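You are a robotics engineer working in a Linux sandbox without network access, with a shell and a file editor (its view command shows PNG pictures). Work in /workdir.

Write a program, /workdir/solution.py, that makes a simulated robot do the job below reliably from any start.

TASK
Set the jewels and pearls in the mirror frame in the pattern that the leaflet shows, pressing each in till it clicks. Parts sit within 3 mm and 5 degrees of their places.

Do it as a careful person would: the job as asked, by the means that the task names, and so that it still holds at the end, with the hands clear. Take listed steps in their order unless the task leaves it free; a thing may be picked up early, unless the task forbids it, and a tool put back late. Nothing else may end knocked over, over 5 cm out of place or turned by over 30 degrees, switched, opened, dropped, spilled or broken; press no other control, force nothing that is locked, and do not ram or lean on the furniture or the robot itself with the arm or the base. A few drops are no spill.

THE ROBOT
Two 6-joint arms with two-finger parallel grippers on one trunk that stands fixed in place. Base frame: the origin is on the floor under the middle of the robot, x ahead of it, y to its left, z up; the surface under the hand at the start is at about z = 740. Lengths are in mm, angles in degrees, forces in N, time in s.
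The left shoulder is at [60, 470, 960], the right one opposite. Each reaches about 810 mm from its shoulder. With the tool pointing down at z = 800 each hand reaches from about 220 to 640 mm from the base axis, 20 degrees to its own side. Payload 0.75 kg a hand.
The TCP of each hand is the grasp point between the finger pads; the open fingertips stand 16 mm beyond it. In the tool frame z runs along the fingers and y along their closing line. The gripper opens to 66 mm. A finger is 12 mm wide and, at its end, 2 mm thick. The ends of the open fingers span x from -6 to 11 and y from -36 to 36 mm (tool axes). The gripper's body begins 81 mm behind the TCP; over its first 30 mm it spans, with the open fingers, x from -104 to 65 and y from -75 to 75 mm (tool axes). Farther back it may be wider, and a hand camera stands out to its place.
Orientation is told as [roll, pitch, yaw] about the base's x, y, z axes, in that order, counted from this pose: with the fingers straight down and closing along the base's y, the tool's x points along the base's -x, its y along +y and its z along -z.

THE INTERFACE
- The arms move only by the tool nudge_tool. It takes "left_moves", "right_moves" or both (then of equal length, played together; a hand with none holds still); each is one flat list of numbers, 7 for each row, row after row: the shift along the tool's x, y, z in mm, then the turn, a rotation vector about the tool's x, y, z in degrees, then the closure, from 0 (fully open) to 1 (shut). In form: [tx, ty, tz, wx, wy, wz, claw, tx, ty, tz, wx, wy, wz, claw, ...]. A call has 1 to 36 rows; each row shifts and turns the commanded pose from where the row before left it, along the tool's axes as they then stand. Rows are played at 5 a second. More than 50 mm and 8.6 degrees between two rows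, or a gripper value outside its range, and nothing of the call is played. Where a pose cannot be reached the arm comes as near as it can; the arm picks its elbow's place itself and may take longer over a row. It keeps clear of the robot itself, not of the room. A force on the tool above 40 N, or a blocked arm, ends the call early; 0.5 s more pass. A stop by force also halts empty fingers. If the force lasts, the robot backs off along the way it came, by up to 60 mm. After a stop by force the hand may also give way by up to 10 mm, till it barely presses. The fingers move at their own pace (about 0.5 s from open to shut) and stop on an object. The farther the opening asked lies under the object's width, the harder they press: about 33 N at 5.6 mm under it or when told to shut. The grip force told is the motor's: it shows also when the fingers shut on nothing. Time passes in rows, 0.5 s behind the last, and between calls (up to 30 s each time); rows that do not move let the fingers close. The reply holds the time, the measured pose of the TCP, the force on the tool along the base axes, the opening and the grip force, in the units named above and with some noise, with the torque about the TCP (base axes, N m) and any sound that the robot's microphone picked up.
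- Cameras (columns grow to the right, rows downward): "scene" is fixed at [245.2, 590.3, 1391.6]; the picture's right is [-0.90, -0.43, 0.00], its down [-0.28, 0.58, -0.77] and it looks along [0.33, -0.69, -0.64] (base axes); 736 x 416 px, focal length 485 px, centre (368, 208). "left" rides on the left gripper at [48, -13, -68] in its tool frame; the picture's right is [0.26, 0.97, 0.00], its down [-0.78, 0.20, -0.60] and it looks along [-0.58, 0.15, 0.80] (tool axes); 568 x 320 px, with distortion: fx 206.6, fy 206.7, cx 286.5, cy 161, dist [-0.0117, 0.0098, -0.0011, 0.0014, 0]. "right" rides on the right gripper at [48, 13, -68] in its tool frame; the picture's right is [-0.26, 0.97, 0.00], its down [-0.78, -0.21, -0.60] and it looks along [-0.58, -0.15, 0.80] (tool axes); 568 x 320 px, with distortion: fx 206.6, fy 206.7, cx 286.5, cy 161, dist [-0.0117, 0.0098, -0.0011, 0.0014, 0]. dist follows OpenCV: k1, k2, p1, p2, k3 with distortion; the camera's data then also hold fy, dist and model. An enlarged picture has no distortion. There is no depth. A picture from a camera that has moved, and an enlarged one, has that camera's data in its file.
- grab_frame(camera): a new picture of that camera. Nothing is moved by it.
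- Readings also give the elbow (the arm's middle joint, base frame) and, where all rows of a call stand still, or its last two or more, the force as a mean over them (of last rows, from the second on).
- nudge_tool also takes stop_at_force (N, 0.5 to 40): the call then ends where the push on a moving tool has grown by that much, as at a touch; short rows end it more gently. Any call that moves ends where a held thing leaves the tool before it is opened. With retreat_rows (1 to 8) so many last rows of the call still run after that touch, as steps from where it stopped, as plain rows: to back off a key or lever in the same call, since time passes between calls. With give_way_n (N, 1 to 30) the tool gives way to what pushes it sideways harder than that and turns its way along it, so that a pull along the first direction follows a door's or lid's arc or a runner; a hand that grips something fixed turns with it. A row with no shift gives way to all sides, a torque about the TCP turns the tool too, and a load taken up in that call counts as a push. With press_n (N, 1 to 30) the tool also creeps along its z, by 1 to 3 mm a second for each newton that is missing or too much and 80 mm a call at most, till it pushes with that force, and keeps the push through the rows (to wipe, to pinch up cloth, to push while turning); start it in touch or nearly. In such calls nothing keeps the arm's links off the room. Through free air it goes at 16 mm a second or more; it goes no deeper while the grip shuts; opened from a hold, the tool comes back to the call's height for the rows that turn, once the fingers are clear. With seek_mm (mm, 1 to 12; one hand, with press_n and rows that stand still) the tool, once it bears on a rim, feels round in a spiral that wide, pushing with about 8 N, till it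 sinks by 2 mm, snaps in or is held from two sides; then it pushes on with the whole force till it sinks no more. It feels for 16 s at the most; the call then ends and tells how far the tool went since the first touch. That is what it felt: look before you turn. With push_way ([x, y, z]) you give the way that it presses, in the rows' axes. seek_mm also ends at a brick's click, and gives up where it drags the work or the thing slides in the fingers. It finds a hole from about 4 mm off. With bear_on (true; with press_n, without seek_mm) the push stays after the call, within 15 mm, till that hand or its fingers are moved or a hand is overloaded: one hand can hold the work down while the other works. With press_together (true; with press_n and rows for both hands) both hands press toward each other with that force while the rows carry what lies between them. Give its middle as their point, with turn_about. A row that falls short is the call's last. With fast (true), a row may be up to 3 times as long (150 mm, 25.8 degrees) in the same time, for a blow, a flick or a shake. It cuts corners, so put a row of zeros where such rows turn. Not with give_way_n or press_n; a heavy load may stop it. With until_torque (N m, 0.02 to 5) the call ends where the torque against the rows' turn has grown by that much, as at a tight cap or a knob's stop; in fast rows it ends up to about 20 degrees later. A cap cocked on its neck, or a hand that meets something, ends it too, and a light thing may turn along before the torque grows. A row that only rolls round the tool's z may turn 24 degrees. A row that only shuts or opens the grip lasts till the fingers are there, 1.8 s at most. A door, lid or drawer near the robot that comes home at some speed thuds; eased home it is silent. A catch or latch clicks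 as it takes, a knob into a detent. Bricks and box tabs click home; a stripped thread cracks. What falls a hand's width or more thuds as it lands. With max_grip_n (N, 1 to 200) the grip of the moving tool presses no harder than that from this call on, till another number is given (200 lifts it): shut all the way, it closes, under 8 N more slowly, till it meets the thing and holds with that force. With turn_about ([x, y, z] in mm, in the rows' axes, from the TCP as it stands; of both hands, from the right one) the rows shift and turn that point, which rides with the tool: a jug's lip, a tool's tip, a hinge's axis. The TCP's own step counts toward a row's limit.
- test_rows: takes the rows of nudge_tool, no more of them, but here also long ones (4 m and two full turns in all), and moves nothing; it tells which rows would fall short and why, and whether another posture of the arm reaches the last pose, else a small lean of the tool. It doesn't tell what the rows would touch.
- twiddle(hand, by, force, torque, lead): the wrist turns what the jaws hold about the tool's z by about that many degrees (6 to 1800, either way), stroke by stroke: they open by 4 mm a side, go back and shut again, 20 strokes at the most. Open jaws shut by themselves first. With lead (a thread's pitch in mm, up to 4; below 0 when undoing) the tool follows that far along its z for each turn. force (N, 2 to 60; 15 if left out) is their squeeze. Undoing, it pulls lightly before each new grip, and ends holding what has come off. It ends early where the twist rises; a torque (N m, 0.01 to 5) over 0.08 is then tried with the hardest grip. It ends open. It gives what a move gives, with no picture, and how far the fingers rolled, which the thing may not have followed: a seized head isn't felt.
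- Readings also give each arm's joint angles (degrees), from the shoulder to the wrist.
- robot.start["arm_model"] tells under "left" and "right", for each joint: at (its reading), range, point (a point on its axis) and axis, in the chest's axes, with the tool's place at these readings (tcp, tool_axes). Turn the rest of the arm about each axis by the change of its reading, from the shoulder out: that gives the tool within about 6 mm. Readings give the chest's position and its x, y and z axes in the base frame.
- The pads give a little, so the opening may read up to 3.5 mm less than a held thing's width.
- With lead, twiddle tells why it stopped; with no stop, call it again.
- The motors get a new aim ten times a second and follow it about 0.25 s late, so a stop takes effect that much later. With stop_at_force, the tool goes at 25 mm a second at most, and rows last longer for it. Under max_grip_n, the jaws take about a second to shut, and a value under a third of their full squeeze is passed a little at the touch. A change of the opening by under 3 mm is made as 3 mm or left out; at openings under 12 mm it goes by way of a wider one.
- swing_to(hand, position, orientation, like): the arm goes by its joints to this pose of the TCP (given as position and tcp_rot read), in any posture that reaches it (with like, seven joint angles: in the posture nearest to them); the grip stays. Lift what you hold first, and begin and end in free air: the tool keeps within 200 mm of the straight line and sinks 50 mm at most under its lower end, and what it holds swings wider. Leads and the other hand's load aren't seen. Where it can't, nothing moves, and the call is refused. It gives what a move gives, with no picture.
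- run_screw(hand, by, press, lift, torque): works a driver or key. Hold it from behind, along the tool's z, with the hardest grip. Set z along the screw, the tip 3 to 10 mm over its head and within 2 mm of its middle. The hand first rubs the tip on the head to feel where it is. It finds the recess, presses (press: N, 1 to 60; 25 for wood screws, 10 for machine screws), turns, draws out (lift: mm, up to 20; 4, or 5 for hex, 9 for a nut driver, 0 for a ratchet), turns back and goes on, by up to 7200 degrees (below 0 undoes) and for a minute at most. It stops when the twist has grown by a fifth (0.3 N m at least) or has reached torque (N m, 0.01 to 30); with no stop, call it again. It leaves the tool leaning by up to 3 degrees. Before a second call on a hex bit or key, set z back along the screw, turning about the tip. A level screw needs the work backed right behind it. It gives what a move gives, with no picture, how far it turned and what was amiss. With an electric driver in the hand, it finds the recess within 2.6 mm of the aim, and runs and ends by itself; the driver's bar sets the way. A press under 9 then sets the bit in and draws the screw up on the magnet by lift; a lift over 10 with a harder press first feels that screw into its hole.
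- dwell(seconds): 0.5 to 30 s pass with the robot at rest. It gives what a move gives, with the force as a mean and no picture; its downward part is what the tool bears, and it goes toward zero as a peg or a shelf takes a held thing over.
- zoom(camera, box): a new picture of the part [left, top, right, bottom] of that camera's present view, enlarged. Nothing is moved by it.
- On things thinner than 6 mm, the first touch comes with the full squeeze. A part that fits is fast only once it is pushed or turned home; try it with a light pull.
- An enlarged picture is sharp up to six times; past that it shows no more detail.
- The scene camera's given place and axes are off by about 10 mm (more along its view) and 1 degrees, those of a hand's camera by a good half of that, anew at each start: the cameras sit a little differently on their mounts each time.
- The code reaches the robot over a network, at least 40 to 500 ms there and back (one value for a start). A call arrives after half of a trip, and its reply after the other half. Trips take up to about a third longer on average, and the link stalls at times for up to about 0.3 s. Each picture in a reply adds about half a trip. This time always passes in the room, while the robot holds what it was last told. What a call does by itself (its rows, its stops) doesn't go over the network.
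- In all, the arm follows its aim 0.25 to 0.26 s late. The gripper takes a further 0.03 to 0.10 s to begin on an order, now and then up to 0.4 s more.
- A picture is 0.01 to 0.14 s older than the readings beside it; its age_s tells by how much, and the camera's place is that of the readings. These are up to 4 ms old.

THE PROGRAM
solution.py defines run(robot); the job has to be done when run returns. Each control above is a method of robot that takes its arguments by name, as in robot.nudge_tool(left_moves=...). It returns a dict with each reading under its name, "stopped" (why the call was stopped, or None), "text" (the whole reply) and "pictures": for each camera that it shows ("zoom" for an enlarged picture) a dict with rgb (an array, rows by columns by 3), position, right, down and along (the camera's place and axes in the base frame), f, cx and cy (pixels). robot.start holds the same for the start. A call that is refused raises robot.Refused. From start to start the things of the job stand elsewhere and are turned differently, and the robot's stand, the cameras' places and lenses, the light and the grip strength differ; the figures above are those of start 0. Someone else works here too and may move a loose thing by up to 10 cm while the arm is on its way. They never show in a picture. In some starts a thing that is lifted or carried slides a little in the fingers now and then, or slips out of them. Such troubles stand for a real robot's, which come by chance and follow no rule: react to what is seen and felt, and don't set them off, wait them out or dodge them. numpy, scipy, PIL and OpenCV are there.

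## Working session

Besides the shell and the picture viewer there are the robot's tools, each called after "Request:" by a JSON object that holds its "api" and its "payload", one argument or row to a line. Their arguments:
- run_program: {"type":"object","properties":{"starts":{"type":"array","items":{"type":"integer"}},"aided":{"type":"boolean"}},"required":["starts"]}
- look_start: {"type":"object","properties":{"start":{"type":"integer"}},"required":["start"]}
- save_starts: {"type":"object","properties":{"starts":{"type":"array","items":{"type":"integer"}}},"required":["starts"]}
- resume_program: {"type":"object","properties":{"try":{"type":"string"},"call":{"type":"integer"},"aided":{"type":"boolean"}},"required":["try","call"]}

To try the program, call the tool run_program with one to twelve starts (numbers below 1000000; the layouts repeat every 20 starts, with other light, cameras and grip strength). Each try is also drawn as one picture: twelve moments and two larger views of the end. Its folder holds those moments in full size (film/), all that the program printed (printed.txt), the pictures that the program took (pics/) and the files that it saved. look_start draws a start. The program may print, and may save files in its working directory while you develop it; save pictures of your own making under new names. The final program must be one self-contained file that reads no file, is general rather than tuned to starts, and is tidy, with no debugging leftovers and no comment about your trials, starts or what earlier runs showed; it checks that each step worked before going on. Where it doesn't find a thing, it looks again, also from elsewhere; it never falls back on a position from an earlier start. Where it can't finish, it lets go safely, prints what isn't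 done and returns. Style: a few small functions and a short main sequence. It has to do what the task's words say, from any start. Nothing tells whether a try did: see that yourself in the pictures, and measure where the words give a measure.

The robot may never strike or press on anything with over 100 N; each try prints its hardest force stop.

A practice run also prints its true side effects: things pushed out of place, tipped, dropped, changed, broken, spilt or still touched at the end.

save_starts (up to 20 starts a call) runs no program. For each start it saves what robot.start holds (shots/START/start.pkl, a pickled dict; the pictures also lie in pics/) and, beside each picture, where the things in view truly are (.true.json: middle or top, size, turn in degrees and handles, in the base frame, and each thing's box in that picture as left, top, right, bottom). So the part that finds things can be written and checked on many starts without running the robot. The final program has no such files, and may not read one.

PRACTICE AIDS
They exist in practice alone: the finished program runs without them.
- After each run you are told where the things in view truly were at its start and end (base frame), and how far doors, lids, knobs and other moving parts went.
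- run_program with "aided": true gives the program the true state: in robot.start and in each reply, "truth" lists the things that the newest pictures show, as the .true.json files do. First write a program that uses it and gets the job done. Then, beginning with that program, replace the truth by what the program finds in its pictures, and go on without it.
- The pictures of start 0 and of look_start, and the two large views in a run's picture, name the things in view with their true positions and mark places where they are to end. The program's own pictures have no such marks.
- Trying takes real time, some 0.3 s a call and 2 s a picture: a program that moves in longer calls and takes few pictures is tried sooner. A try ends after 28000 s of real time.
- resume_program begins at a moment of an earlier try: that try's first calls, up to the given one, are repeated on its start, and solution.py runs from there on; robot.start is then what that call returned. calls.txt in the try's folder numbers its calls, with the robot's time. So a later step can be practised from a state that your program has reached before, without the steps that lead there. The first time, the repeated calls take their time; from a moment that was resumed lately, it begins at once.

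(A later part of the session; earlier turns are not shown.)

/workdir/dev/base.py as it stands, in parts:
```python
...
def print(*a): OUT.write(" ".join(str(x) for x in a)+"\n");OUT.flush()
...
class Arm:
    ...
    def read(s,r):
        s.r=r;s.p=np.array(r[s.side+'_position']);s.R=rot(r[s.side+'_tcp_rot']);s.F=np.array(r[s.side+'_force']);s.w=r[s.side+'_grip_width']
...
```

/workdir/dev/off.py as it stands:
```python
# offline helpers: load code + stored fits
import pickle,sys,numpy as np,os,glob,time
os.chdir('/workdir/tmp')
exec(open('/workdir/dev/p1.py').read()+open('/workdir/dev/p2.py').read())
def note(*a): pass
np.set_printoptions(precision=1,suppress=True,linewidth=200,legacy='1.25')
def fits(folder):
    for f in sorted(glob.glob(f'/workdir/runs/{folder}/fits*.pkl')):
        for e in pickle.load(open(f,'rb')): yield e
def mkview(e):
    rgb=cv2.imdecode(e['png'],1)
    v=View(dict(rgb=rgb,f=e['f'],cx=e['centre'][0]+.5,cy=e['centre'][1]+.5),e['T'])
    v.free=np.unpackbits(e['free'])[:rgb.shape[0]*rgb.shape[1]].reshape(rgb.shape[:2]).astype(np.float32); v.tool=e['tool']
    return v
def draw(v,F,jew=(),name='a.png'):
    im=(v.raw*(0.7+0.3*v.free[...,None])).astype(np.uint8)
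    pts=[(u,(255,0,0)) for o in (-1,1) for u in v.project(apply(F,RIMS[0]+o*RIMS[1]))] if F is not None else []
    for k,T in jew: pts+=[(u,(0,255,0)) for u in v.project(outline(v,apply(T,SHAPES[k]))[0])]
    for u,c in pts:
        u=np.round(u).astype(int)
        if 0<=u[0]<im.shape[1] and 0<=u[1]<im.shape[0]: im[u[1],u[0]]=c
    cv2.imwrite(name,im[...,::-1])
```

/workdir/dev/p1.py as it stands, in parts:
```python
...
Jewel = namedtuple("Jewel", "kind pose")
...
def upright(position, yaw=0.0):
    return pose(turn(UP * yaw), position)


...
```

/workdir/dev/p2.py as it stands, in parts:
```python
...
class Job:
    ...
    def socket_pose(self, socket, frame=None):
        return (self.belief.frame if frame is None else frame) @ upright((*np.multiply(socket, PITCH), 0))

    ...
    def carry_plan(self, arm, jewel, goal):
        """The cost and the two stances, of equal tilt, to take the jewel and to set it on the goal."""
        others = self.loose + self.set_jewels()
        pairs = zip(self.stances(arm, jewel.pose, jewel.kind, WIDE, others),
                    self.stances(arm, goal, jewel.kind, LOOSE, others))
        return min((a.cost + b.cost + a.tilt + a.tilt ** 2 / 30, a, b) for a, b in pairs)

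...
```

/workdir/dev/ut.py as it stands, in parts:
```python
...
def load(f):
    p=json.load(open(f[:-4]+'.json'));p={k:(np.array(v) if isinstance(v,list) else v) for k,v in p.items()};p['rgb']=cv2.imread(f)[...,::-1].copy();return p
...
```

View /workdir/start0/pics/000_scene.png

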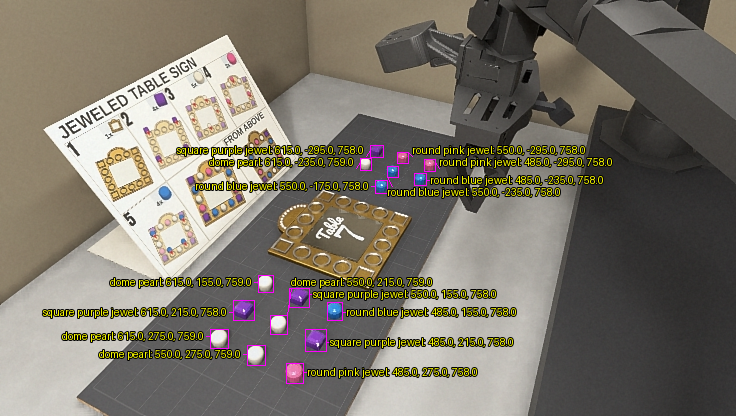

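```bash
cd /workdir; awk '/===== right pink \[ 548.1/{f=1} f{print} /RESULT \(2, 0\)/{if(f)exit}' runs/011_start1/out.txt | cut -c1-250 | sed -n 1,75p
```

```text
===== right pink [ 548.1 -307.1] (2, 0)
.travel r 644 tip [ 521.6 -306.9  800.3] lag [-5.5  2.3  0.6  0.3  0.5  0.1] F [-7.1 -5.7  1.8] w 46.20
   spot 7 [('pi', 490, -376), ('pi', 540, -306)] d127
   jewel [ 540.6 -307.   747.8] [ 0.7 -0.7  1.  -0.3  0.2  1.8] 0.63 in hand [20.8 13.  68.7] d128 pink(550,-295,758 y-90 t0)
take pink 67.77 (3 az-26 t30) (5 az41 t30)
.settle r 648 tip [ 541.5 -307.7  768.6] lag [-3.5  1.3  1.9  0.3  0.4 -0.3] F [-6.2 -3.   4.3] w 46.20
   jewel [ 540.6 -307.3  747.8] [ 0.1 -0.3  0.1 -0.1  0.2 -0.2] 0.52 in hand [18.8  0.1 33.5] d129 pink(550,-295,758 y-90 t0)
   miss [ -2.    1.  -14.3  -0.1   0.4   0.4]
.settle r 650 tip [ 540.2 -304.9  761. ] lag [-3.1  3.2  4.9  0.2  0.4 -0.3] F [-5.  -2.   3.8] w 46.20
.settle r 652 tip [ 542.8 -305.6  759.1] lag [ 0.1  4.3  6.2  0.7  0.  -0.1] F [-0.3  0.6  4.2] w 46.20
.settle r 654 tip [ 539.8 -307.2  757.2] lag [-0.6  3.5  4.9  0.4  0.  -0. ] F [-1.7 -0.6  3.2] w 46.20
.lower r 656 tip [ 539.1 -307.5  753.9] lag [-1.4  3.2  4.1  0.3  0.3 -0. ] F [-5.  -1.8  3.8] w 46.20
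   jewel [ 541.6 -307.6  747.1] [ 0.9 -0.3 -0.8 -0.2  0.1 -0.1] 0.48 in hand [ 8.9  1.  23. ] d130 pink(550,-295,758 y-90 t0)
   miss [ 1.4  0.5 -0.3 -0.  -0.  -0.1]
.grip r 658 tip [ 539.3 -307.5  753.4] lag [-1.1  3.2  3.6  0.2  0.2  0. ] F [-6.2 -3.3  4.2] w 22.40
   jewel [ 541.4 -308.7  747. ] [-0.2 -1.1 -0.   0.2 -0.1  2.9] 0.54 in hand [ 8.6 -0.1 22.7] d131 pink(550,-296,759 y-90 t1)
.rise r 660 tip [ 534.8 -308.9  786.3] lag [ -4.5   0.9 -10.3  -0.5   1.2   0.1] F [ 3.9  2.2 -4.9] w 22.40
.rise r 661 tip [ 533.8 -309.2  801.5] lag [-5.2  0.2 -9.3 -0.4  1.2  0.1] F [ 5.4  3.  -5.8] w 22.40
.travel r 665 tip [589.3 -10.  849.2] lag [ 4.5  4.8 49.2  2.4 -2.2 -0.2] F [-2.6 -2.8  3.6] w 22.40 stopped in row 12 (right hand): the force on the tool passed its limit at 40 N (the readings are from after the stop); the commanded pose is now the 
.travel r 667 tip [571.8 -22.4 778.8] lag [ -2.8  -2.3 -18.3  -0.6   0.8   0. ] F [17.6 15.9 -5.2] w 22.40
.settle r 669 tip [575.5 -18.2 796. ] lag [-2.1 -2.  -0.9 -0.1 -0.1 -0.1] F [-14.4 -12.2   2.5] w 22.40
   jewel [577.4 -16.7 790. ] [-0.1 -0.   0.3  0.1  0.1 -0.1] 0.53 in hand [ 8.5 -0.  22.4] d132 pink(578,-6,803 y-23 t1)
   frame [ 0.2 -0.7 -0.6 -0.2  0.1 -0.2] 0.47 d133
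   foot [ 0.7  1.1 29.8] [-0.9 -0.9] 71.60 grip height [-2.1  1.   6.1]
.settle r 672 tip [576.5 -18.1 775. ] lag [-0.3 -1.1  2.3 -0.1 -0.5  0.1] F [-6.1 -5.2  2.8] w 22.40
.settle r 674 tip [573.8 -17.8 767.7] lag [-1.3  0.1 -1.7 -0.2 -0.4 -0.2] F [-13.8 -12.    3.2] w 22.10
.settle r 676 tip [574.3 -21.  771.6] lag [-1.2 -2.4 -0.6  0.  -0.1 -0.1] F [-10.9 -10.3   2.8] w 22.10
   jewel [576.2 -19.1 765.1] [ 0.3  0.3 -0.3  0.1  0.3  0.2] 0.51 in hand [ 8.4  0.1 22.9] d134 pink(576,-9,778 y-23 t1)
   frame [ 0.  -0.3  0.1  0.2  0.1 -0.1] 0.51 d135
   foot [-0.2 -1.7  4.3] [0.7 0. ] 72.05 grip height [-2.5  1.2  6.4]
.settle r 680 tip [576.9 -18.5 774.7] lag [ 0.8 -1.5  2.1  0.2 -0.7 -0.2] F [-2.2 -2.4  2.7] w 22.10
.settle r 682 tip [571.6 -19.9 767.7] lag [-1.9 -2.4 -2.7 -0.  -0.   0.1] F [-13.1 -12.3   3.1] w 22.10
.settle r 684 tip [575.1 -18.3 772.1] lag [-0.6 -1.2 -1.3  0.1 -0.6  0.1] F [-9.4 -9.7  2.8] w 22.10
   jewel [577.4 -16.4 765.7] [ 0.3  0.1 -0.1 -0.1  0.3  0.4] 0.53 in hand [ 8.2 -0.  23.1] d136 pink(577,-6,778 y-24 t2)
   frame [-0.2 -0.2  0.1  0.1  0.1 -0.1] 0.56 d137
   foot [1.  1.1 4.8] [-0.1 -0. ] 72.53 grip height [-2.6  1.4  6.5]
.settle r 687 tip [574.7 -19.9 772.7] lag [ 0.2 -1.7 -1.   0.1 -0.4  0. ] F [-6.3 -5.8  2.1] w 22.10
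.settle r 689 tip [571.9 -19.4 773. ] lag [-2.2 -1.7 -0.3 -0.  -0.4  0.1] F [-8.2 -7.2  3.1] w 22.40
.settle r 691 tip [574.2 -19.  771.8] lag [-1.3 -1.3 -1.1  0.  -0.4  0.1] F [ -9.8 -10.1   2.7] w 22.40
   jewel [576.6 -17.1 765.4] [ 0.   0.   0.  -0.2 -0.1 -0.1] 0.52 in hand [ 8.2 -0.1 23.1] d138 pink(577,-7,778 y-24 t2)
   frame [-0.1 -0.3 -0.1  0.   0.1 -0. ] 0.57 d139
   foot [0.2 0.6 4.6] [-0.   0.1] 72.29 grip height [-2.6  1.4  6.4]
.touch r 693 tip [574.6 -19.  769.5] lag [-1.  -1.3 -0.9  0.  -0.4  0.1] F [-10.6  -9.    2.4] w 22.40
.touch r 694 tip [575.9 -18.1 768.8] lag [ 0.2 -0.4  1.   0.4 -0.7  0.1] F [2.1 2.  2.9] w 22.40
.touch r 695 tip [576.2 -17.6 767.6] lag [ 0.4 -0.   2.4  0.5 -0.8  0.1] F [3.4 3.1 2.4] w 22.40
.press r 697 tip [574.6 -19.1 764.1] lag [ 9.4  8.1 21.5  2.5 -3.1  0.1] F [13.7 13.2  7.4] w 22.40
.press r 699 tip [574.5 -18.7 763.5] lag [16.4 14.9 40.3  3.9 -4.6  0.2] F [ 6.3  7.1 12.8] w 22.10
.press r 701 tip [574.3 -19.  762.9] lag [20.3 18.3 49.   4.6 -5.7  0.2] F [18.4 17.3 14.1] w 22.40
.press r 702 tip [573.1 -20.  761. ] lag [23.4 21.2 56.6  5.5 -6.4  0.1] F [10.4 10.2 19.4] w 22.10
.press r 704 tip [573.  -20.4 761.7] lag [27.7 24.8 67.7  6.6 -7.3  0. ] F [-5.7 -5.5  1.8] w 22.10 stopped in row 4 (right hand): the force on the tool passed its limit at 40 N (the readings are from after the stop); the commanded pose is now the me
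   pressed False pink(577,-7,770 y-29 t3)
.settle r 706 tip [573.5 -18.5 782. ] lag [-0.8  0.9  2.9 -0.3 -0.  -0.2] F [-13.4 -12.5   2.4] w 22.10
   jewel [577.4 -14.9 777.9] [ 1.5  1.7  2.4  0.1 -0.1 -0.6] 0.47 in hand [ 5.   0.2 22.2] d140 pink(577,-5,791 y-29 t2)
   frame [-0.9 -1.3 -0.3 -0.1  0.1 -0.2] 0.49 d141
   foot [ 1.5  4.  17.3] [-0.2  0.2] 71.61 grip height [-4.8  2.1  4.1]
.settle r 710 tip [572.  -22.2 770.1] lag [-0.4  0.9  3.2 -0.2 -0.2  0.3] F [-13.7 -12.7   3. ] w 22.10
   jewel [576.  -18.5 766. ] [ 0.1  0.1 -0.   0.1  0.  -0.4] 0.44 in hand [ 5.   0.2 22.3] d142 pink(576,-9,779 y-28 t2)
   frame [-0.4 -0.3  0.1  0.1  0.1 -0.1] 0.54 d143
   foot [0.5 0.2 5. ] [-0.2 -0.1] 71.93 grip height [-4.9  2.1  4.1]
.touch r 712 tip [572.4 -22.  768.9] lag [-0.   1.   4.5 -0.1 -0.3  0.3] F [-7.8 -6.4  2.8] w 22.10
.touch r 713 tip [573.2 -21.4 768.7] lag [ 0.7  1.6  6.9 -0.  -0.5  0.3] F [-4.4 -3.8  3.1] w 22.10
.touch r 714 tip [572.5 -22.1 764.4] lag [ 0.1  0.9  5.  -0.1 -0.3  0.3] F [-7.9 -7.8  2.6] w 22.10
.touch r 715 tip [572.5 -21.6 762.1] lag [ 0.1  1.4  5.2 -0.1 -0.3  0.3] F [-10.8  -9.5   2.9] w 22.10
.touch r 716 tip [573.4 -20.9 761.5] lag [ 1.   2.2  7.2  0.  -0.4  0.3] F [-10.8 -10.5   7. ] w 22.10
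.press r 718 tip [572.5 -21.3 761.4] lag [10.9 11.6 28.8  2.6 -2.7 -0.2] F [-2.9 -2.3  8.5] w 22.10
.press r 720 tip [572.4 -21.2 761.3] lag [18.  18.3 44.5  4.4 -4.6 -0.2] F [ 9.5  8.8 11.8] w 22.10
.press r 722 tip [570.9 -22.4 761.2] lag [20.9 21.1 53.3  4.9 -5.1 -0.3] F [ 3.9  4.3 15.1] w 22.10
.press r 724 tip [570.9 -22.4 761. ] lag [25.1 24.9 61.6  5.8 -6.  -0.1] F [ 8.2  6.3 18. ] w 22.10
.press r 725 tip [570.8 -22.9 761.7] lag [29.5 28.3 71.   6.7 -7.1 -0.2] F [-0.7 -1.2  0.8] w 22.10 stopped in row 4 (right hand): the force on the tool passed its limit at 40 N (the readings are from after the stop); the commanded pose is now the me
   pressed False pink(575,-9,770 y-30 t1)
.grip r 727 tip [570.9 -22.9 763. ] lag [ 0.1  0.1  1.3 -0.1  0.   0. ] F [-12.1 -10.3   1.4] w 33.20
.rise r 728 tip [566.7 -26.3 779.7] lag [ -3.9  -3.5 -20.3  -1.2   1.2   0.1] F [ 1.5  1.8 -5.8] w 33.20
.rise r 730 tip [566.6 -25.7 800.8] lag [ -4.   -2.9 -20.4  -1.3   1.2  -0.1] F [ 0.3 -1.  -4.3] w 33.20
.travel r 731 tip [577.4 -15.1 820. ] lag [-1.9  1.2  3.5 -0.1 -0.  -0.1] F [-14.7 -13.5   0.3] w 33.20
.settle r 733 tip [576.6 -19.2 791.8] lag [ 0.2  1.3  7.   0.2 -0.2  0.2] F [-5.4 -3.7  3.4] w 33.20
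```

```bash
cd /workdir; grep -n -B6 -A4 "out of reach" runs/011_start10/out.txt | cut -c1-330 | head -30; echo; grep -n -B9 -A4 "press.*heard: pop" runs/011_start10/out.txt runs/011_start5/out.txt | cut -c20-220
```

```text
90-   jewel [540.9 162.9 750.5] [ 0.6  0.  -0.1 -0.1  0.1 -0.3] 0.52 in hand [ 9.1 -0.3 22.7] d019 purp(550,155,758 y-90 t0)
91-   miss [ 0.2 -0.3 -0.3 -0.2  0.2  0.1]
92-.grip l 105 tip [540.2 162.5 757.3] lag [ 0.5  8.8 -6.5  1.3  0.4  0.3] F [-8.3  5.3  2.4] w 21.90
93-   jewel [541.  162.7 750. ] [ 0.  -0.1 -0.5 -0.5  0.1  1.4] 0.53 in hand [10.1  0.2 22.9] d020 purp(550,155,758 y-90 t0)
94-.rise l 107 tip [535.9 164.5 785.6] lag [ -3.3  10.9 -26.3   2.4   1.8   0.5] F [ 1.7 -0.4 -5.9] w 21.90
95-.rise l 108 tip [536.  163.2 805.6] lag [ -3.    9.7 -25.9   2.5   1.8   0.4] F [ 1.6 -0.6 -6.2] w 21.90
96:.travel l 112 tip [436.1 -74.5 846. ] lag [12.7 17.6 22.  -0.4 -2.1  5.9] F [-2.7  3.7 -2.6] w 21.90 left hand out of reach, approached as far as the arm can: row 14 (row 14: joint 2 at its end (1 is at the shoulder); short by 16.0 mm and 5.0 degrees) stopped in row 14 (left hand): the force on the tool passed its limit at 40
97-.travel l 113 tip [420.1 -84.3 802.6] lag [ 1.1 -3.2  1.3 -0.6 -0.  -0.2] F [ 12.7 -15.5  -3.4] w 21.90
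98-.settle l 115 tip [424.4 -81.7 801.7] lag [ 5.8 -4.1 18.6 -1.5 -1.2 -0.2] F [-3.1  4.4  3.2] w 21.90
99-   jewel [424.9 -83.1 793.9] [ 0.1 -0.5 -0.5  0.3 -0.1 -2.5] 0.50 in hand [ 9.9  0.3 23.6] d021 purp(431,-87,802 y178 t2)
100-   frame [ 0.6 -1.8 -0.4 -0.   0.4 -0. ] 0.50 d022

t.txt-594-.touch r 605 tip [573.1   0.7 772.9] lag [-2.6  1.7 -4.6 -0.5  0.8 -0.1] F [-12.5 -11.2   2.4] w 22.20
t.txt-595-.touch r 606 tip [573.1   1.1 772.1] lag [-2.6  2.1 -2.9 -0.4  0.8  0. ] F [-9.8 -8.6  3.8] w 22.20
t.txt-596-.touch r 606 tip [573.3   1.8 769.5] lag [-2.5  2.8 -3.  -0.3  0.7  0. ] F [-7.8 -6.6  3.9] w 22.20
t.txt-597-.touch r 607 tip [574.1   1.9 768.5] lag [-1.8  2.9 -1.4 -0.2  0.7  0. ] F [-11.4  -8.6   5.1] w 22.20
t.txt-598-.press r 609 tip [573.6   1.5 768.4] lag [ 8.3 11.9 21.   2.3 -1.8 -0.5] F [-1.  -0.5  8. ] w 22.20
t.txt-599-.press r 611 tip [572.6   0.8 768.3] lag [14.4 17.6 37.   3.7 -3.2 -0.5] F [ 1.6 -0.1 12.9] w 22.20
t.txt-600-.press r 613 tip [572.8   0.7 768.1] lag [18.4 21.3 45.8  4.8 -4.2 -0.6] F [ 9.8  8.2 16.5] w 22.20
t.txt-601-.press r 614 tip [572.5   0.3 767.9] lag [22.5 24.8 54.8  5.5 -5.1 -0.6] F [19.4 17.5 17.6] w 22.20
t.txt-602-.press r 616 tip [571.1  -1.4 766. ] lag [25.4 27.  61.8  5.9 -5.9 -0.2] F [12.5 11.4 20.1] w 22.20 heard: snap
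t.txt:603:.press r 618 tip [572.5   0.2 766.2] lag [-3.3  1.1 -6.2 -0.5  1.1 -0.1] F [-2.6 -3.  10.5] w 22.20 heard: pop
t.txt-604-   pressed True pink(580,-1,770 y-16 t1)
t.txt-605-.grip r 619 tip [573.1   0.7 767.9] lag [-2.6  1.7 -4.4 -0.4  1.  -0.1] F [-12.6 -10.6   2.2] w 33.00
t.txt-606-.rise r 621 tip [568.7  -1.5 783.5] lag [ -6.5  -0.8 -26.   -1.4   2.2  -0.1] F [ 4.8  4.4 -6.1] w 33.00
t.txt-607-.rise r 622 tip [568.2  -1.  801.1] lag [ -6.5  -0.5 -29.8  -1.7   2.4   0. ] F [ 1.4  1.6 -5.2] w 33.00

.txt-470-.touch l 534 tip [495.1  75.7 769.7] lag [ 2.2 -0.1  2.4  0.2 -0.2 -0.1] F [-12.4  12.3   4.3] w 22.20
.txt-471-.touch l 536 tip [495.3  75.6 769.6] lag [ 2.2 -0.2  4.8  0.2 -0.2  0. ] F [ 2.3 -1.3  8.5] w 22.20
.txt-472-.touch l 536 tip [495.3  75.8 769.5] lag [ 2.3 -0.   7.2  0.2 -0.2  0.2] F [-2.9  3.  10.4] w 22.20
.txt-473-.press l 538 tip [493.9  77.3 766.9] lag [ 6.8 -3.6 12.7 -0.6 -1.2 -0.1] F [-10.6   9.6  10.1] w 22.10
.txt-474-.press l 540 tip [493.8  77.2 766. ] lag [10.6 -7.1 24.2 -1.5 -2.4 -0. ] F [ 3.2 -2.4 18.1] w 22.10
.txt-475-.press l 541 tip [493.8  77.2 765.9] lag [13.  -9.3 30.4 -2.  -2.9  0.2] F [-6.9  6.9 21. ] w 22.10
.txt-476-.press l 543 tip [493.4  77.6 764.2] lag [ 15.1 -10.8  34.3  -2.3  -3.5   0.2] F [-9.4  8.  22.5] w 22.00
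.txt-477-.press l 544 tip [493.   77.6 763.8] lag [ 17.1 -12.9  41.   -2.8  -3.9   0.1] F [ 2.1 -2.  26.2] w 22.00
.txt-478-.press l 546 tip [493.2  77.9 762.4] lag [ 19.7 -14.7  45.3  -3.4  -4.2   0.4] F [ 0.9 -0.6 32.6] w 22.10 heard: snap
.txt:479:.press l 548 tip [493.3  77.4 763.4] lag [ 0.3  1.7 -0.2  0.7  0.2  0.1] F [-15.4  13.8   2.4] w 22.00 heard: pop
.txt-480-   pressed True pear(499,73,770 y-116 t2)
.txt-481-.grip l 550 tip [495.2  76.4 764.8] lag [ 2.2  0.6  1.1  0.5 -0.1  0.1] F [-9.   8.7  2. ] w 33.00 heard: snap
.txt-482-.rise l 551 tip [490.9  80.  783.5] lag [ -2.1   4.2 -18.7   1.8   1.1   0.1] F [ 13.3 -11.8  -5.2] w 33.00
.txt-483-.rise l 552 tip [490.2  80.4 801.2] lag [ -2.8   4.7 -20.5   1.8   1.1   0. ] F [ 2.3 -0.8 -5.6] w 33.00
```

```bash
cd /workdir; cat > dev/m11.py <<'EOF'
import re,glob,sys,numpy as np
np.set_printoptions(precision=1,suppress=True,linewidth=200)
def vec(s): return np.array([float(x) for x in s.split()])
rows=[]
for d in sorted(glob.glob('/workdir/runs/%s_start*'%sys.argv[1])):
    L=open(d+'/out.txt').read().split('\n'); st=None
    for l in L:
        if l.startswith('====='): head=l[6:]; first=True; st=None; naim=0
        elif l.startswith('take'): tilt=int(l.split('t')[-1][:-1])
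        elif l.startswith('.'):
            tip=vec(re.search(r'tip \[([^\]]*)\]',l).group(1)); F=vec(re.search(r' F \[([^\]]*)\]',l).group(1))
            if l.startswith('.touch') and st: st['touch']=tip; st['Ft']=F[2]
            if l.startswith('.press') and st:
                st.setdefault('p',[]).append(tip)
                if 'snap' in l and 'Fs' not in st: st['Fs']=F[2]; st['snap']=tip
            last=tip
        elif l.startswith('   foot'):
            naim+=1; st=dict(foot=vec(re.search(r'\[([^\]]*)\]',l).group(1)),tip=last)
        elif l.startswith('   pressed ') and 'home' not in l and st and first:
            first=False
            sh=np.array([60,470 if 'left' in head else -470]); out=(st['tip'][:2]-sh); out/=np.linalg.norm(out); R=np.array([out,[-out[1],out[0]]])
            m=st['foot']+st['touch']-st['tip']; m1=st['foot']+st['p'][0]-st['tip']
            rows.append((np.hypot(*m[:2]),'%s %-34s t%2d n%d aim %s touch %s z %.1f F %.1f | p1 %s z %.1f | %s %s'%(d[-7:],head[:34],tilt,naim,R@st['foot'][:2],R@m[:2],m[2],st['Ft'],R@m1[:2],m1[2],l.split()[1],st.get('Fs')),l.split()[1]))
rows.sort(key=lambda r:-r[0])
for k,r in enumerate(rows):
    if k<32 or r[2]=='False': print('%.1f'%r[0],r[1])
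print(len(rows),np.percentile([r[0] for r in rows],[25,50,75,90]))
EOF
python3 dev/m11.py 011
```

```text
5.1 _start7 left pearl [614.8 289.4] (-2, 0)   t 2 n7 aim [3.  0.1] touch [ 5.1 -0.4] z 1.5 F 10.8 | p1 [ 4.8 -0.4] z 1.1 | False None
4.7 _start4 left pink [482.4 277.5] (-1, 2)    t 0 n3 aim [ 0.1 -0.4] touch [ 4.7 -0.7] z 0.4 F 9.9 | p1 [ 3.3 -0.1] z -0.9 | False None
3.2 _start7 left purple [618.3 221. ] (2, 2)   t24 n4 aim [-0.3  0.3] touch [ 3.1 -0.5] z 0.2 F 3.1 | p1 [ 1.  -0.3] z -2.3 | False None
3.2 _start1 right blue [ 484.6 -245.1] (1, -2) t 4 n7 aim [0.5 0.1] touch [ 3.2 -0.2] z -0.4 F 3.5 | p1 [0.8 0.1] z -4.0 | True 19.2
3.0 _start4 left blue [484.7 157.2] (1, 2)     t10 n6 aim [0.3 0.3] touch [ 3.  -0.2] z 0.3 F 7.5 | p1 [-0.1  0.2] z -4.1 | True 13.0
3.0 _start1 right pink [ 548.1 -307.1] (2, 0)  t30 n4 aim [0.5 0.3] touch [3.  0.1] z 0.4 F 2.4 | p1 [ 0.8 -0. ] z -3.1 | False None
2.9 _start4 right pink [ 492.8 -296.5] (-1, -2 t 0 n2 aim [-0.   0.6] touch [2.9 0.4] z -1.1 F 7.3 | p1 [ 1.4 -0.4] z -3.2 | True 18.0
2.9 _start1 right purple [ 613.3 -307.7] (2, - t18 n3 aim [-0.3 -0.3] touch [2.9 0.4] z 0.4 F 5.2 | p1 [0.9 0.5] z -2.7 | True 17.1
2.8 start10 right pink [ 479.5 -275.4] (-1, -2 t 0 n2 aim [0.1 0.2] touch [2.8 0.2] z -0.9 F 7.2 | p1 [ 0.6 -0.1] z -3.4 | True 17.5
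2.8 start10 right pink [ 542.  -275.9] (2, 0)  t34 n5 aim [ 0.9 -0.5] touch [ 2.7 -0.7] z -3.5 F 5.1 | p1 [ 2.1 -0.7] z -3.6 | True 20.1
2.8 _start6 left pearl [618.5 268.2] (0, -2)   t34 n2 aim [ 0.1 -0.6] touch [ 2.3 -1.6] z -0.2 F 4.0 | p1 [ 0.1 -0.1] z -2.6 | True 16.8
2.7 _start7 right pink [ 558.5 -308.4] (2, 0)  t34 n2 aim [-0.2 -0.2] touch [ 2.7 -0.5] z -3.8 F 4.2 | p1 [ 1.1 -0.5] z -4.1 | True 15.7
2.7 start10 left blue [486.6 153.4] (1, 2)     t 8 n2 aim [0.2 0.3] touch [2.7 0. ] z -1.1 F 8.5 | p1 [0.4 0.1] z -3.9 | True 16.7
2.7 _start7 right blue [ 556.4 -182.5] (-2, 1) t10 n3 aim [0.3 0.4] touch [2.7 0.1] z -0.5 F 2.5 | p1 [ 1.  -0.4] z -3.1 | True 17.0
2.6 _start6 right pink [ 546.6 -294.8] (2, 0)  t30 n2 aim [ 0.2 -0.7] touch [ 2.6 -0.2] z -1.6 F 2.1 | p1 [ 0.6 -0. ] z -4.1 | True 18.4
2.6 _start9 left pearl [564.2 280.3] (0, 2)    t 2 n3 aim [0.4 0.4] touch [2.5 0.6] z 1.9 F 8.1 | p1 [2.3 0.6] z 1.2 | False None
2.5 _start5 left pearl [547.6 277.9] (0, 2)    t 2 n2 aim [ 0.6 -0.2] touch [2.5 0. ] z 1.5 F 10.4 | p1 [0.5 0.2] z -1.1 | True 32.6
2.5 _start6 right purple [ 611.2 -296.6] (2, - t20 n3 aim [-0.3 -0.4] touch [2.5 0.2] z -0.6 F 3.3 | p1 [ 0.7 -0.3] z -3.3 | True 18.6
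2.5 _start2 right pink [ 553.  -297.5] (2, 0)  t32 n2 aim [ 0.6 -0. ] touch [ 2.4 -0.8] z -3.9 F 6.0 | p1 [ 1.5 -0.6] z -4.3 | True 20.3
2.5 _start5 left pearl [548.9 216.6] (-2, 0)   t 2 n4 aim [ 0.1 -0.3] touch [ 2.5 -0.4] z 1.0 F 14.5 | p1 [ 0.6 -0.4] z -0.8 | True 22.9
2.4 _start2 left pearl [624.3 278.7] (-2, 0)   t 4 n2 aim [ 0.1 -0.1] touch [ 2.4 -0.1] z 0.4 F 7.0 | p1 [-0.3  0.2] z -2.8 | True 20.6
2.4 _start1 left purple [488.5 203. ] (-2, 2)  t 0 n3 aim [-0.   0.3] touch [ 2.4 -0.3] z 0.5 F 8.7 | p1 [ 2.4 -0.2] z 0.6 | True 28.3
2.4 start10 left pearl [605.9 163. ] (2, 1)    t26 n7 aim [ 0.9 -0.8] touch [ 2.3 -0.8] z 0.1 F 9.5 | p1 [ 0.3 -0.2] z -3.7 | True 7.0
2.4 _start6 left pearl [552.2 217.6] (0, 2)    t 0 n2 aim [-0.3 -0.4] touch [2.4 0. ] z 0.8 F 6.5 | p1 [-0.3  0.3] z -2.4 | True 18.9
2.3 _start2 right blue [ 551.8 -176.8] (-2, 1) t 8 n3 aim [-0.2 -0.1] touch [ 2.3 -0.2] z -0.9 F 4.0 | p1 [ 0.7 -0.3] z -3.3 | True 17.5
2.3 _start6 left purple [616.9 209.7] (-2, -2) t24 n4 aim [-0.1 -0. ] touch [2.3 0.6] z -0.1 F 2.7 | p1 [-0.1  0.1] z -3.0 | True 18.0
2.3 _start1 left purple [618.5 201.7] (-2, -2) t26 n7 aim [ 1.7 -0.5] touch [ 2.  -1.1] z -3.5 F 9.1 | p1 [ 1.4 -1.1] z -5.3 | True 14.0
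2.2 _start7 right blue [ 550.1 -225.7] (-2, -1 t 0 n2 aim [-0.   0.6] touch [ 2.2 -0. ] z -1.2 F 6.1 | p1 [0.9 0.2] z -3.2 | True 19.1
2.2 _start7 left pearl [545.6 282.3] (0, 2)    t 0 n4 aim [-0.2 -0.6] touch [ 2.  -0.9] z 0.8 F 9.0 | p1 [ 1.  -0.2] z -1.1 | False None
2.1 _start4 right pink [ 557.9 -294.9] (2, 0)  t30 n3 aim [0.1 0.4] touch [ 2.1 -0.1] z -4.3 F 7.0 | p1 [1.5 0. ] z -4.6 | True 17.6
2.1 _start6 left pearl [552. 281.] (-2, 0)     t 2 n4 aim [0.3 0.3] touch [2.  0.2] z 0.7 F 7.2 | p1 [0.8 0. ] z -1.3 | False None
2.0 _start2 left blue [489.  152.7] (1, 2)     t10 n3 aim [0.2 0.1] touch [2.  0.3] z -0.3 F 4.9 | p1 [0.5 0.3] z -3.0 | True 17.7
127 [0.7 1.3 2.  2.7]
```

```bash
cd /workdir; cat > dev/m12.py <<'EOF'
exec(open('/workdir/dev/off.py').read())
st=pickle.load(open(sorted(glob.glob('/workdir/shots/*/start.pkl'))[0],'rb'))
class R: start=st
job=Job(R)
print(job.arms[0].lowest,job.arms[0].upper,job.arms[0].fore,job.arms[0].hand, st['arm_model']['left']['range'])
job.belief.x[2]=763
L,Rr=job.arms
for x in (485,490,495,500,505):
  for y in (-10,-5,0,5,10):
    job.belief.x[:2]=x,y
    out=[]
    for arm,kind,p,s in ((L,'pearl',(615,155),(0,-2)),(L,'pearl',(550,215),(0,-2)),(L,'pearl',(615,155),(2,-1)),(Rr,'pink',(550,-295),(2,0)),(L,'pink',(485,275),(2,0)),(L,'purple',(550,155),(-2,-2)),(Rr,'purple',(615,-295),(2,-2))):
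        c,a,b=job.carry_plan(arm,Jewel(kind,upright((*p,749))),job.socket_pose(s))
        out.append('%5.0f t%2d'%(c,a.tilt))
    print(x,y,out)
EOF
python3 dev/m12.py
```

```text
8.762783314036653 305.8639403394916 299.97148197787067 199.7221319733995 [[-175.0, 175.0], [-104.0, 70.0], [0.0, 0.0], [2.0, 178.0], [-175.0, 175.0], [-105.0, 126.0], [-175.0, 175.0]]
485 -10 ['   84 t36', '   85 t36', '  inf t18', '   61 t28', '   78 t34', '   52 t24', '   31 t16']
485 -5 ['   78 t34', '   79 t34', '  inf t18', '   66 t30', '   73 t32', '   49 t24', '   34 t18']
485 0 ['   72 t32', '   74 t32', '  inf t18', '   68 t30', '   68 t30', '   45 t22', '   37 t18']
485 5 ['   69 t32', '   71 t32', '  inf t18', '   73 t32', '   66 t30', '   41 t20', '   41 t20']
485 10 ['   63 t30', '   66 t30', '  inf t18', '   78 t34', '   61 t28', '   37 t18', '   44 t22']
490 -10 ['   86 t36', '   87 t36', '  inf t18', '   66 t30', '   80 t34', '   56 t26', '   35 t18']
490 -5 ['   84 t36', '   85 t36', '  inf t18', '   68 t30', '   78 t34', '   51 t24', '   38 t18']
490 0 ['   78 t34', '   79 t34', '  inf t18', '   73 t32', '   73 t32', '   47 t22', '   41 t20']
490 5 ['   71 t32', '   73 t32', '  inf t18', '   78 t34', '   68 t30', '   44 t22', '   45 t22']
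490 10 ['   66 t30', '   68 t30', '  inf t18', '   80 t34', '   66 t30', '   40 t20', '   47 t22']
495 -10 ['  inf t18', '  inf t 0', '  inf t18', '   69 t30', '   86 t36', '   61 t28', '   39 t20']
495 -5 ['   86 t36', '   87 t36', '  inf t18', '   73 t32', '   80 t34', '   55 t26', '   41 t20']
495 0 ['   80 t34', '   81 t34', '  inf t18', '   78 t34', '   78 t34', '   51 t24', '   45 t22']
495 5 ['   77 t34', '   78 t34', '  inf t18', '   80 t34', '   73 t32', '   46 t22', '   49 t24']
495 10 ['   71 t32', '   73 t32', '  inf t18', '   86 t36', '   69 t30', '   43 t20', '   52 t24']
500 -10 ['  inf t18', '  inf t 0', '  inf t18', '   73 t32', '  inf t 0', '   63 t28', '   42 t20']
500 -5 ['  inf t18', '  inf t 0', '  inf t18', '   78 t34', '   86 t36', '   58 t26', '   45 t22']
500 0 ['   85 t36', '   86 t36', '  inf t18', '   81 t34', '   81 t34', '   53 t24', '   49 t24']
500 5 ['   79 t34', '   80 t34', '  inf t18', '   86 t36', '   78 t34', '   50 t24', '   52 t24']
500 10 ['   77 t34', '   78 t34', '  inf t18', '  inf t 0', '   73 t32', '   46 t22', '   56 t26']
505 -10 ['  inf t18', '  inf t 0', '  inf t18', '   79 t34', '  inf t 0', '   68 t30', '   46 t22']
505 -5 ['  inf t18', '  inf t 0', '  inf t18', '   81 t34', '  inf t 0', '   62 t28', '   50 t24']
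505 0 ['  inf t18', '  inf t 0', '  inf t18', '   86 t36', '   86 t36', '   57 t26', '   52 t24']
505 5 ['   85 t36', '   86 t36', '  inf t18', '  inf t 0', '   81 t34', '   52 t24', '   57 t26']
505 10 ['   79 t34', '   80 t34', '  inf t18', '  inf t 0', '   79 t34', '   49 t24', '   63 t28']
```

```bash
cd /workdir; for s in 5 10 7; do echo "#### $s"; awk '/===== draw/{n++} n>=1&&n<=2{print} ' runs/011_start$s/out.txt | grep -v "^.travel\|^.rise" | cut -c1-130 | head -52; done | head -120
```

```text
#### 5
===== draw [-60.6   7.4   0. ] [555.6  -7.4 762.7   0.1]
   frame [ 0.2  0.7  0.6  0.8  0.1 -0.2] 0.48 d005
.settle r 32 tip [477.2  -8.7 788.7] lag [-1.2  1.8  4.   0.1  0.2 -0.1] F [-3.2 -2.6  2.7] w 0.00
.settle r 34 tip [472.5  -9.6 765.2] lag [-2.6  1.4  1.1 -0.   0.3 -0.2] F [-7.1 -7.9  3.2] w 0.00
.settle r 37 tip [474.8  -9.1 768.5] lag [-1.2  1.5  2.3 -0.1  0.5 -0.3] F [-4.9 -4.7  2.4] w 0.00
.touch r 38 tip [475.4  -8.6 767.3] lag [-0.6  2.   3.6  0.2  0.3 -0.3] F [-2.7 -2.5  2.1] w 0.00
.touch r 39 tip [475.6  -8.4 765.6] lag [-0.4  2.3  4.4  0.2  0.2 -0.3] F [-0.1 -0.8  3.6] w 0.00
.touch r 40 tip [475.4  -8.7 761.7] lag [-0.6  2.   3.   0.1  0.4 -0.3] F [-3.  -4.4  3. ] w 0.00
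.touch r 40 tip [476.   -8.1 760.2] lag [ 0.   2.5  4.   0.2  0.2 -0.3] F [-1.   0.4  3.3] w 0.00
.touch r 42 tip [475.9  -8.1 759.5] lag [-0.1  2.6  5.8  0.2  0.2 -0.3] F [-5.1 -4.7  6.3] w 0.00
.shove r 43 tip [466.2  -8.  759.5] lag [ 9.3 -9.8 -9.7 -0.6  0.3 -1.2] F [14.5 11.4 -2. ] w 0.00
.shove r 44 tip [463.4  -9.9 760.9] lag [ 16.5 -11.9  -8.4  -0.2  -0.1  -1.7] F [17.9 13.5 -3.2] w 0.00
.shove r 45 tip [461.1 -11.5 762.2] lag [ 17.  -12.2  -7.1  -0.3  -0.1  -1.8] F [18.3 12.8 -1.9] w 0.00
.shove r 46 tip [458.6 -12.6 763. ] lag [ 24.8 -17.1  -5.9  -0.5  -0.7  -2.1] F [15.2  7.7 -3.6] w 0.00
.shove r 48 tip [417.2  10.6 757.7] lag [ -5.6   1.9 -10.6  -1.    0.5   0.6] F [ 7.8 11.5 -2.8] w 0.00
.shove r 49 tip [404.8  -2.6 750.4] lag [ -2.6  -2.  -14.9  -1.1   1.3   0. ] F [ 9.6 13.  -5. ] w 0.00
.shove r 50 tip [404.1  -4.8 749.6] lag [-0.3  0.3 -7.7 -0.6  0.8 -0.1] F [10.  11.4 -2. ] w 0.00
   frame [20.2 -5.3 -1.8 -0.1 -0.1  1. ] 0.22 d006
   find_frame 0.35
   frame [58.5 -6.8 -1.8  0.5 -0.3  1.3] 0.48 d007
   frame [ 0.7 -1.3  0.5  0.1  0.1 -0.4] 0.47 d008
===== draw [-54.5  10.    0. ] [549.5 -10.  762.8   1.2]
   frame [-0.1  1.   1.   0.5  0.2 -0.2] 0.48 d009
.settle r 64 tip [471.2 -11.  786. ] lag [-2.5  1.8  2.1 -0.1  0.2  0. ] F [-4.7 -3.9  2.6] w 0.00
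.settle r 66 tip [467.3 -13.  767.6] lag [-2.6  2.   1.2 -0.1  0.3  0.2] F [-6.2 -5.9  2.9] w 0.00
.touch r 66 tip [467.9 -12.7 766. ] lag [-1.9  2.3  2.1  0.1  0.1  0.1] F [-3.5 -3.3  2.4] w 0.00
.touch r 68 tip [468.6 -11.8 765. ] lag [-1.2  3.2  3.6  0.3 -0.1  0.1] F [ 0.2 -1.3  3.3] w 0.00
.touch r 68 tip [468.2 -12.  761.6] lag [-1.6  3.   2.7  0.2 -0.   0.1] F [1.3 2.7 3.2] w 0.00
.touch r 69 tip [467.8 -12.5 759.7] lag [-1.9  2.4  3.3  0.1  0.1  0.1] F [-4.8 -5.   4.5] w 0.00
.touch r 70 tip [468.4 -12.  759.7] lag [-1.4  2.9  5.8  0.2  0.   0.2] F [-10.3 -10.7   7.3] w 0.00
.shove r 72 tip [459.7 -10.2 759.5] lag [ 14.8 -11.4  -9.3  -0.8  -0.2  -1.4] F [15.8 10.7 -1.9] w 0.00
.shove r 73 tip [457.2 -12.6 760.5] lag [ 21.  -15.2  -8.3  -0.6  -0.3  -1.7] F [17.9 12.  -1.7] w 0.00
.shove r 74 tip [455.2 -13.5 761.1] lag [ 21.7 -14.6  -7.8  -0.5  -0.4  -1.9] F [18.9 12.5 -2.4] w 0.00
.shove r 76 tip [452.8 -14.6 761.9] lag [ 29.3 -20.3  -6.7  -0.7  -0.8  -2.5] F [19.8 12.  -1.1] w 0.00
.shove r 77 tip [445.8 -14.6 761.5] lag [ 33.2 -24.8  -6.9  -0.9  -0.8  -2.9] F [20.3 10.  -1.1] w 0.00
.shove r 78 tip [435.9 -12.9 761.5] lag [ 30.3 -23.8  -7.2  -1.1  -0.5  -2.7] F [18.6  9.3 -1.2] w 0.00
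.shove r 79 tip [429.5 -11.6 761.5] lag [ 34.  -24.7  -7.5  -1.1  -0.5  -2.9] F [17.8  8.6 -2. ] w 0.00
.shove r 80 tip [424.7 -10.3 761.6] lag [ 35.7 -25.4  -7.9  -0.9  -0.7  -3. ] F [17.7  9.9 -2. ] w 0.00
.shove r 81 tip [419.4  -8.4 761.3] lag [ 35.1 -25.3  -8.4  -1.   -0.5  -2.8] F [16.7  9.9 -3.7] w 0.00
.shove r 82 tip [413.5  -5.5 760.6] lag [ 34.4 -25.   -9.5  -1.2  -0.4  -2.8] F [18.3  8.3 -1.3] w 0.00
.shove r 83 tip [410.1  -3.3 761. ] lag [ 36.3 -26.6  -9.6  -1.3  -0.4  -3.1] F [13.5  3.6 -0.7] w 0.00
.shove r 84 tip [407.7  -0.6 760.8] lag [ 34.6 -24.9   1.8  -0.6  -0.8  -2.9] F [ -0.4 -14.1   3.4] w 0.00
.shove r 86 tip [408.2  -0.6 759.7] lag [-0.5  2.7  1.   0.4  0.2  0.1] F [4.1 4.9 2.2] w 0.00
   frame [ 0.3 -1.2 -1.1 -0.2  0.3 -3.3] 0.44 d010
   frame [ 0.1 -2.   0.3 -0.1 -0.1  0.3] 0.45 d011
#### 10
===== draw [-54.5   4.5   0. ] [549.5  -4.5 763.4  -0.4]
   frame [-0.6 -0.3  0.   0.2 -0.  -0.1] 0.52 d006
.settle r 33 tip [470.6  -7.7 774. ] lag [-0.8 -0.7  1.9 -0.5  0.4 -0.2] F [-11.6 -12.4   1.8] w 0.00
.settle r 35 tip [468.8  -3.9 770. ] lag [ 0.5  2.4  3.4  0.1 -0.   0.1] F [1.3 2.2 1.8] w 0.00
.settle r 36 tip [467.1  -7.8 768.5] lag [-0.   0.5  2.9 -0.1  0.2 -0.3] F [-10.5 -12.2   2.4] w 0.00
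.touch r 37 tip [468.2  -6.5 768.1] lag [ 1.   1.8  5.   0.2 -0.1 -0.3] F [-4.4 -3.7  3.2] w 0.00
.touch r 38 tip [468.9  -6.2 766.6] lag [ 1.6  2.2  6.1  0.4 -0.1 -0.3] F [-0.3 -0.5  2.9] w 0.00
.touch r 39 tip [468.8  -6.  764.7] lag [ 1.5  2.4  6.7  0.4 -0.1 -0.3] F [ 0.1 -0.1  2.3] w 0.00
.touch r 40 tip [468.4  -6.5 760.7] lag [ 1.1  1.9  5.2  0.3  0.  -0.2] F [-4.7 -6.5  2.2] w 0.00
.touch r 41 tip [469.1  -5.8 760.2] lag [ 1.7  2.6  7.2  0.6 -0.2 -0.2] F [1.  2.1 4.5] w 0.00
.shove r 42 tip [458.5  -4.4 759.8] lag [ 13.3 -10.3  -9.3  -0.7  -0.2  -1.3] F [16.5 17.1 -3.5] w 0.00
.shove r 43 tip [455.2  -6.6 761.6] lag [ 20.4 -13.4  -7.5  -0.4  -0.1  -1.7] F [18.9 16.2 -3.8] w 0.00
.shove r 44 tip [451.3  -7.9 763.6] lag [ 20.  -13.1  -5.5  -0.3  -0.2  -1.7] F [13.6 10.5 -1.3] w 0.00
.shove r 45 tip [423.6   2.4 755.3] lag [ -3.7  -1.8 -14.   -1.1   1.    0.4] F [11.4 15.4 -5. ] w 0.00
.shove r 47 tip [400.7   4.9 754.7] lag [ -1.9  -2.4 -13.7  -1.    0.8   0.1] F [11.3 15.1 -5.6] w 0.00
.shove r 48 tip [400.    0.2 748.8] lag [ 0.7 -1.1 -8.1 -0.7  0.7 -0. ] F [ 9.  14.  -1.8] w 0.00
   frame [ 16.4 -10.7  -1.2  -0.3  -0.2   0.5] 0.25 d007
   find_frame 0.47
   frame [ 55.8 -10.9  -1.4  -0.1  -0.4   0.7] 0.53 d008
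   frame [-0.1 -2.7  0.1  0.1 -0.2  0.4] 0.48 d009
===== draw [-46.7   5.9   0. ] [541.7  -5.9 764.4   1.1]
   frame [ 1.2  0.5  0.5  0.3  0.1 -0.1] 0.52 d010
.settle r 61 tip [463.7 -10.5 787.1] lag [-1.4  0.7  3.1 -0.3  0.2 -0.4] F [ -9.1 -11.4   2. ] w 0.00
.settle r 63 tip [461.   -8.7 770.5] lag [-0.9  1.6  3.9 -0.2 -0.1  0.1] F [-4.7 -6.3  2.7] w 0.00
.touch r 64 tip [461.1  -8.8 767.3] lag [-0.8  1.5  3.2 -0.3 -0.   0.1] F [-5.2 -5.8  2.2] w 0.00
.touch r 64 tip [461.3  -8.7 764.2] lag [-0.6  1.6  2.6 -0.2  0.   0.1] F [-11.5 -14.4   2. ] w 0.00
.touch r 65 tip [461.7  -8.  763.7] lag [-0.3  2.2  4.5 -0.1 -0.1  0.1] F [-5.9 -6.1  2.7] w 0.00
.touch r 66 tip [461.5  -8.4 760.8] lag [-0.5  1.9  4.2 -0.2  0.   0.1] F [-11.  -12.    3.6] w 0.00
.touch r 67 tip [461.8  -8.  760.8] lag [-0.2  2.3  6.6 -0.2 -0.   0.1] F [-7.2 -8.6  5.3] w 0.00
.touch r 68 tip [462.6  -7.5 760.7] lag [ 0.5  2.8  9.1 -0.  -0.1  0.1] F [-12.4 -13.6   9.3] w 0.00
.shove r 70 tip [452.5  -5.5 760.7] lag [ 18.7 -13.1  -6.2  -0.6  -0.4  -1.7] F [17.6 14.8 -2.3] w 0.00
.shove r 71 tip [449.5  -7.7 761.4] lag [ 25.6 -16.5  -5.4  -0.5  -0.6  -2.2] F [19.2 13.5 -1.3] w 0.00
.shove r 72 tip [447.   -8.8 761.5] lag [ 26.2 -16.2  -5.4  -0.5  -0.6  -2.3] F [19.2 14.4 -3.8] w 0.00
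.shove r 72 tip [443.5  -9.6 762. ] lag [ 33.6 -21.4  -4.4  -0.6  -0.9  -2.9] F [13.5  5.1 -2.7] w 0.00
.shove r 73 tip [440.2  -9.9 762.7] lag [ 33.8 -21.6  -4.   -0.6  -0.8  -2.7] F [18.6 12.  -2.2] w 0.00
.shove r 74 tip [436.9 -10.1 762.7] lag [ 34.1 -21.9  -4.   -0.6  -0.8  -2.7] F [18.1 11.7 -1.4] w 0.00
.shove r 75 tip [433.6 -10.  762.5] lag [ 34.  -22.1  -4.3  -0.6  -0.8  -3. ] F [18.6 12.5 -2. ] w 0.00
.shove r 76 tip [432.  -10.  762.7] lag [ 35.8 -22.7  -4.3  -0.6  -0.9  -3. ] F [19.2 11.2 -2.6] w 0.00
.shove r 77 tip [425.6  -7.8 761.2] lag [ 39.5 -25.8  -5.6  -0.8  -0.9  -3.4] F [18.8 10.8 -2.1] w 0.00
.shove r 78 tip [417.6  -4.6 761.1] lag [ 38.  -24.7  -5.9  -0.9  -0.7  -3.2] F [16.   9.  -1.2] w 0.00
.shove r 79 tip [410.5  -1.6 760.7] lag [ 39.1 -24.6  -6.4  -0.9  -0.7  -3.3] F [17.7 10.8 -3.4] w 0.00
.shove r 81 tip [410.9  -2.5 760.7] lag [0.4 2.7 4.2 0.3 0.1 0.1] F [-3.5 -6.8  2.9] w 0.00
   frame [ 3.2 -0.3  0.2 -0.3  0.3 -1.4] 0.47 d011
   frame [-0.  -1.6  0.6 -0.2 -0.   0.1] 0.48 d012
#### 7
===== draw [-60.8   7.2   0. ] [555.8  -7.2 762.7   1.5]
   frame [ 1.   2.   0.4 -0.1  0.5 -0.1] 0.54 d006
.settle r 30 tip [476.2  -9.7 769.2] lag [-1.3  0.6  2.4 -0.2  0.4 -0.2] F [-12.9 -13.7   1.6] w 0.00
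.touch r 31 tip [476.7  -9.2 766.6] lag [-0.8  1.   2.3 -0.2  0.4 -0.2] F [-11.4 -12.    0.8] w 0.00
.touch r 32 tip [477.5  -8.3 766. ] lag [ 0.   1.9  4.2  0.1  0.1 -0.1] F [-0.3  0.   2.8] w 0.00
.touch r 33 tip [478.4  -7.1 765.4] lag [ 0.9  3.1  6.1  0.3 -0.1 -0.1] F [0.3 1.3 2.7] w 0.00
.touch r 34 tip [478.6  -7.2 762.9] lag [ 1.1  3.   6.1  0.3 -0.1 -0.1] F [0.6 1.5 3. ] w 0.00
.touch r 35 tip [478.4  -7.3 759.7] lag [ 0.9  2.9  5.4  0.3 -0.1 -0.1] F [0.2 0.1 2.2] w 0.00
.touch r 36 tip [478.5  -7.4 758.5] lag [ 1.   2.8  6.7  0.3 -0.1 -0.1] F [1.4 2.2 5.9] w 0.00
.shove r 37 tip [467.9  -5.6 758.5] lag [ 12.3 -10.5  -9.9  -0.9   0.   -1. ] F [16.4 13.5 -1.3] w 0.00
.shove r 38 tip [463.6  -7.5 759.5] lag [ 18.6 -13.7  -8.8  -0.6  -0.4  -1.4] F [20.2 14.8 -3.5] w 0.00
.shove r 39 tip [460.6  -9.5 760.8] lag [ 20.  -14.2  -7.5  -0.5  -0.5  -1.6] F [19.8 16.3 -2.7] w 0.00
.shove r 40 tip [455.5  -9.1 763. ] lag [ 18.1 -12.4  -5.3  -0.5  -0.5  -1.4] F [13.2  8.3  2.7] w 0.00
.shove r 41 tip [431.6  -1.  753.4] lag [ -0.5  -4.6 -14.9  -1.4   0.8   0. ] F [13.5 16.5 -4.6] w 0.00
.shove r 42 tip [407.9   5.5 753.2] lag [ -0.7  -3.2 -14.9  -1.2   0.8   0.2] F [11.1 15.3 -5.3] w 0.00
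.shove r 43 tip [406.9   1.7 748.9] lag [ 0.4 -0.2 -7.3 -0.4  0.2  0.2] F [ 9.2 11.8 -3.5] w 0.00
   frame [ 19.4 -14.7  -1.1  -0.4  -0.3   0.4] 0.26 d007
   find_frame 0.47
   frame [ 60.  -13.6  -1.   -0.8   0.1   0.5] 0.53 d008
   frame [ 0.5 -1.  -0.7  0.  -0.1  0.2] 0.48 d009
===== draw [-56.3   7.6   0. ] [551.3  -7.6 762.6   0.8]
   frame [ 0.  -0.2  0.8 -0.1  0.4 -0.3] 0.55 d010
.settle r 57 tip [473.4 -12.  784.6] lag [-1.   0.1  2.8 -0.3  0.2  0.1] F [-10.5 -11.2   1.6] w 0.00
.settle r 59 tip [468.8 -11.2 767.3] lag [-1.7 -0.1  1.8 -0.4  0.3  0.3] F [-11.9 -13.2   2.1] w 0.00
.touch r 60 tip [469.9 -10.1 767.4] lag [-0.6  1.   4.3 -0.  -0.   0.3] F [2.1 3.2 1.5] w 0.00
.touch r 61 tip [470.2  -9.8 767.3] lag [-0.2  1.3  6.7  0.1 -0.2  0.2] F [0.  0.2 3. ] w 0.00
.touch r 62 tip [470.1  -9.8 762.4] lag [-0.4  1.3  4.3 -0.  -0.   0.3] F [-3.6 -3.4  2.8] w 0.00
.touch r 63 tip [469.4 -10.7 759.2] lag [-1.   0.4  3.6 -0.2  0.2  0.3] F [-10.1  -9.8   4. ] w 0.00
```

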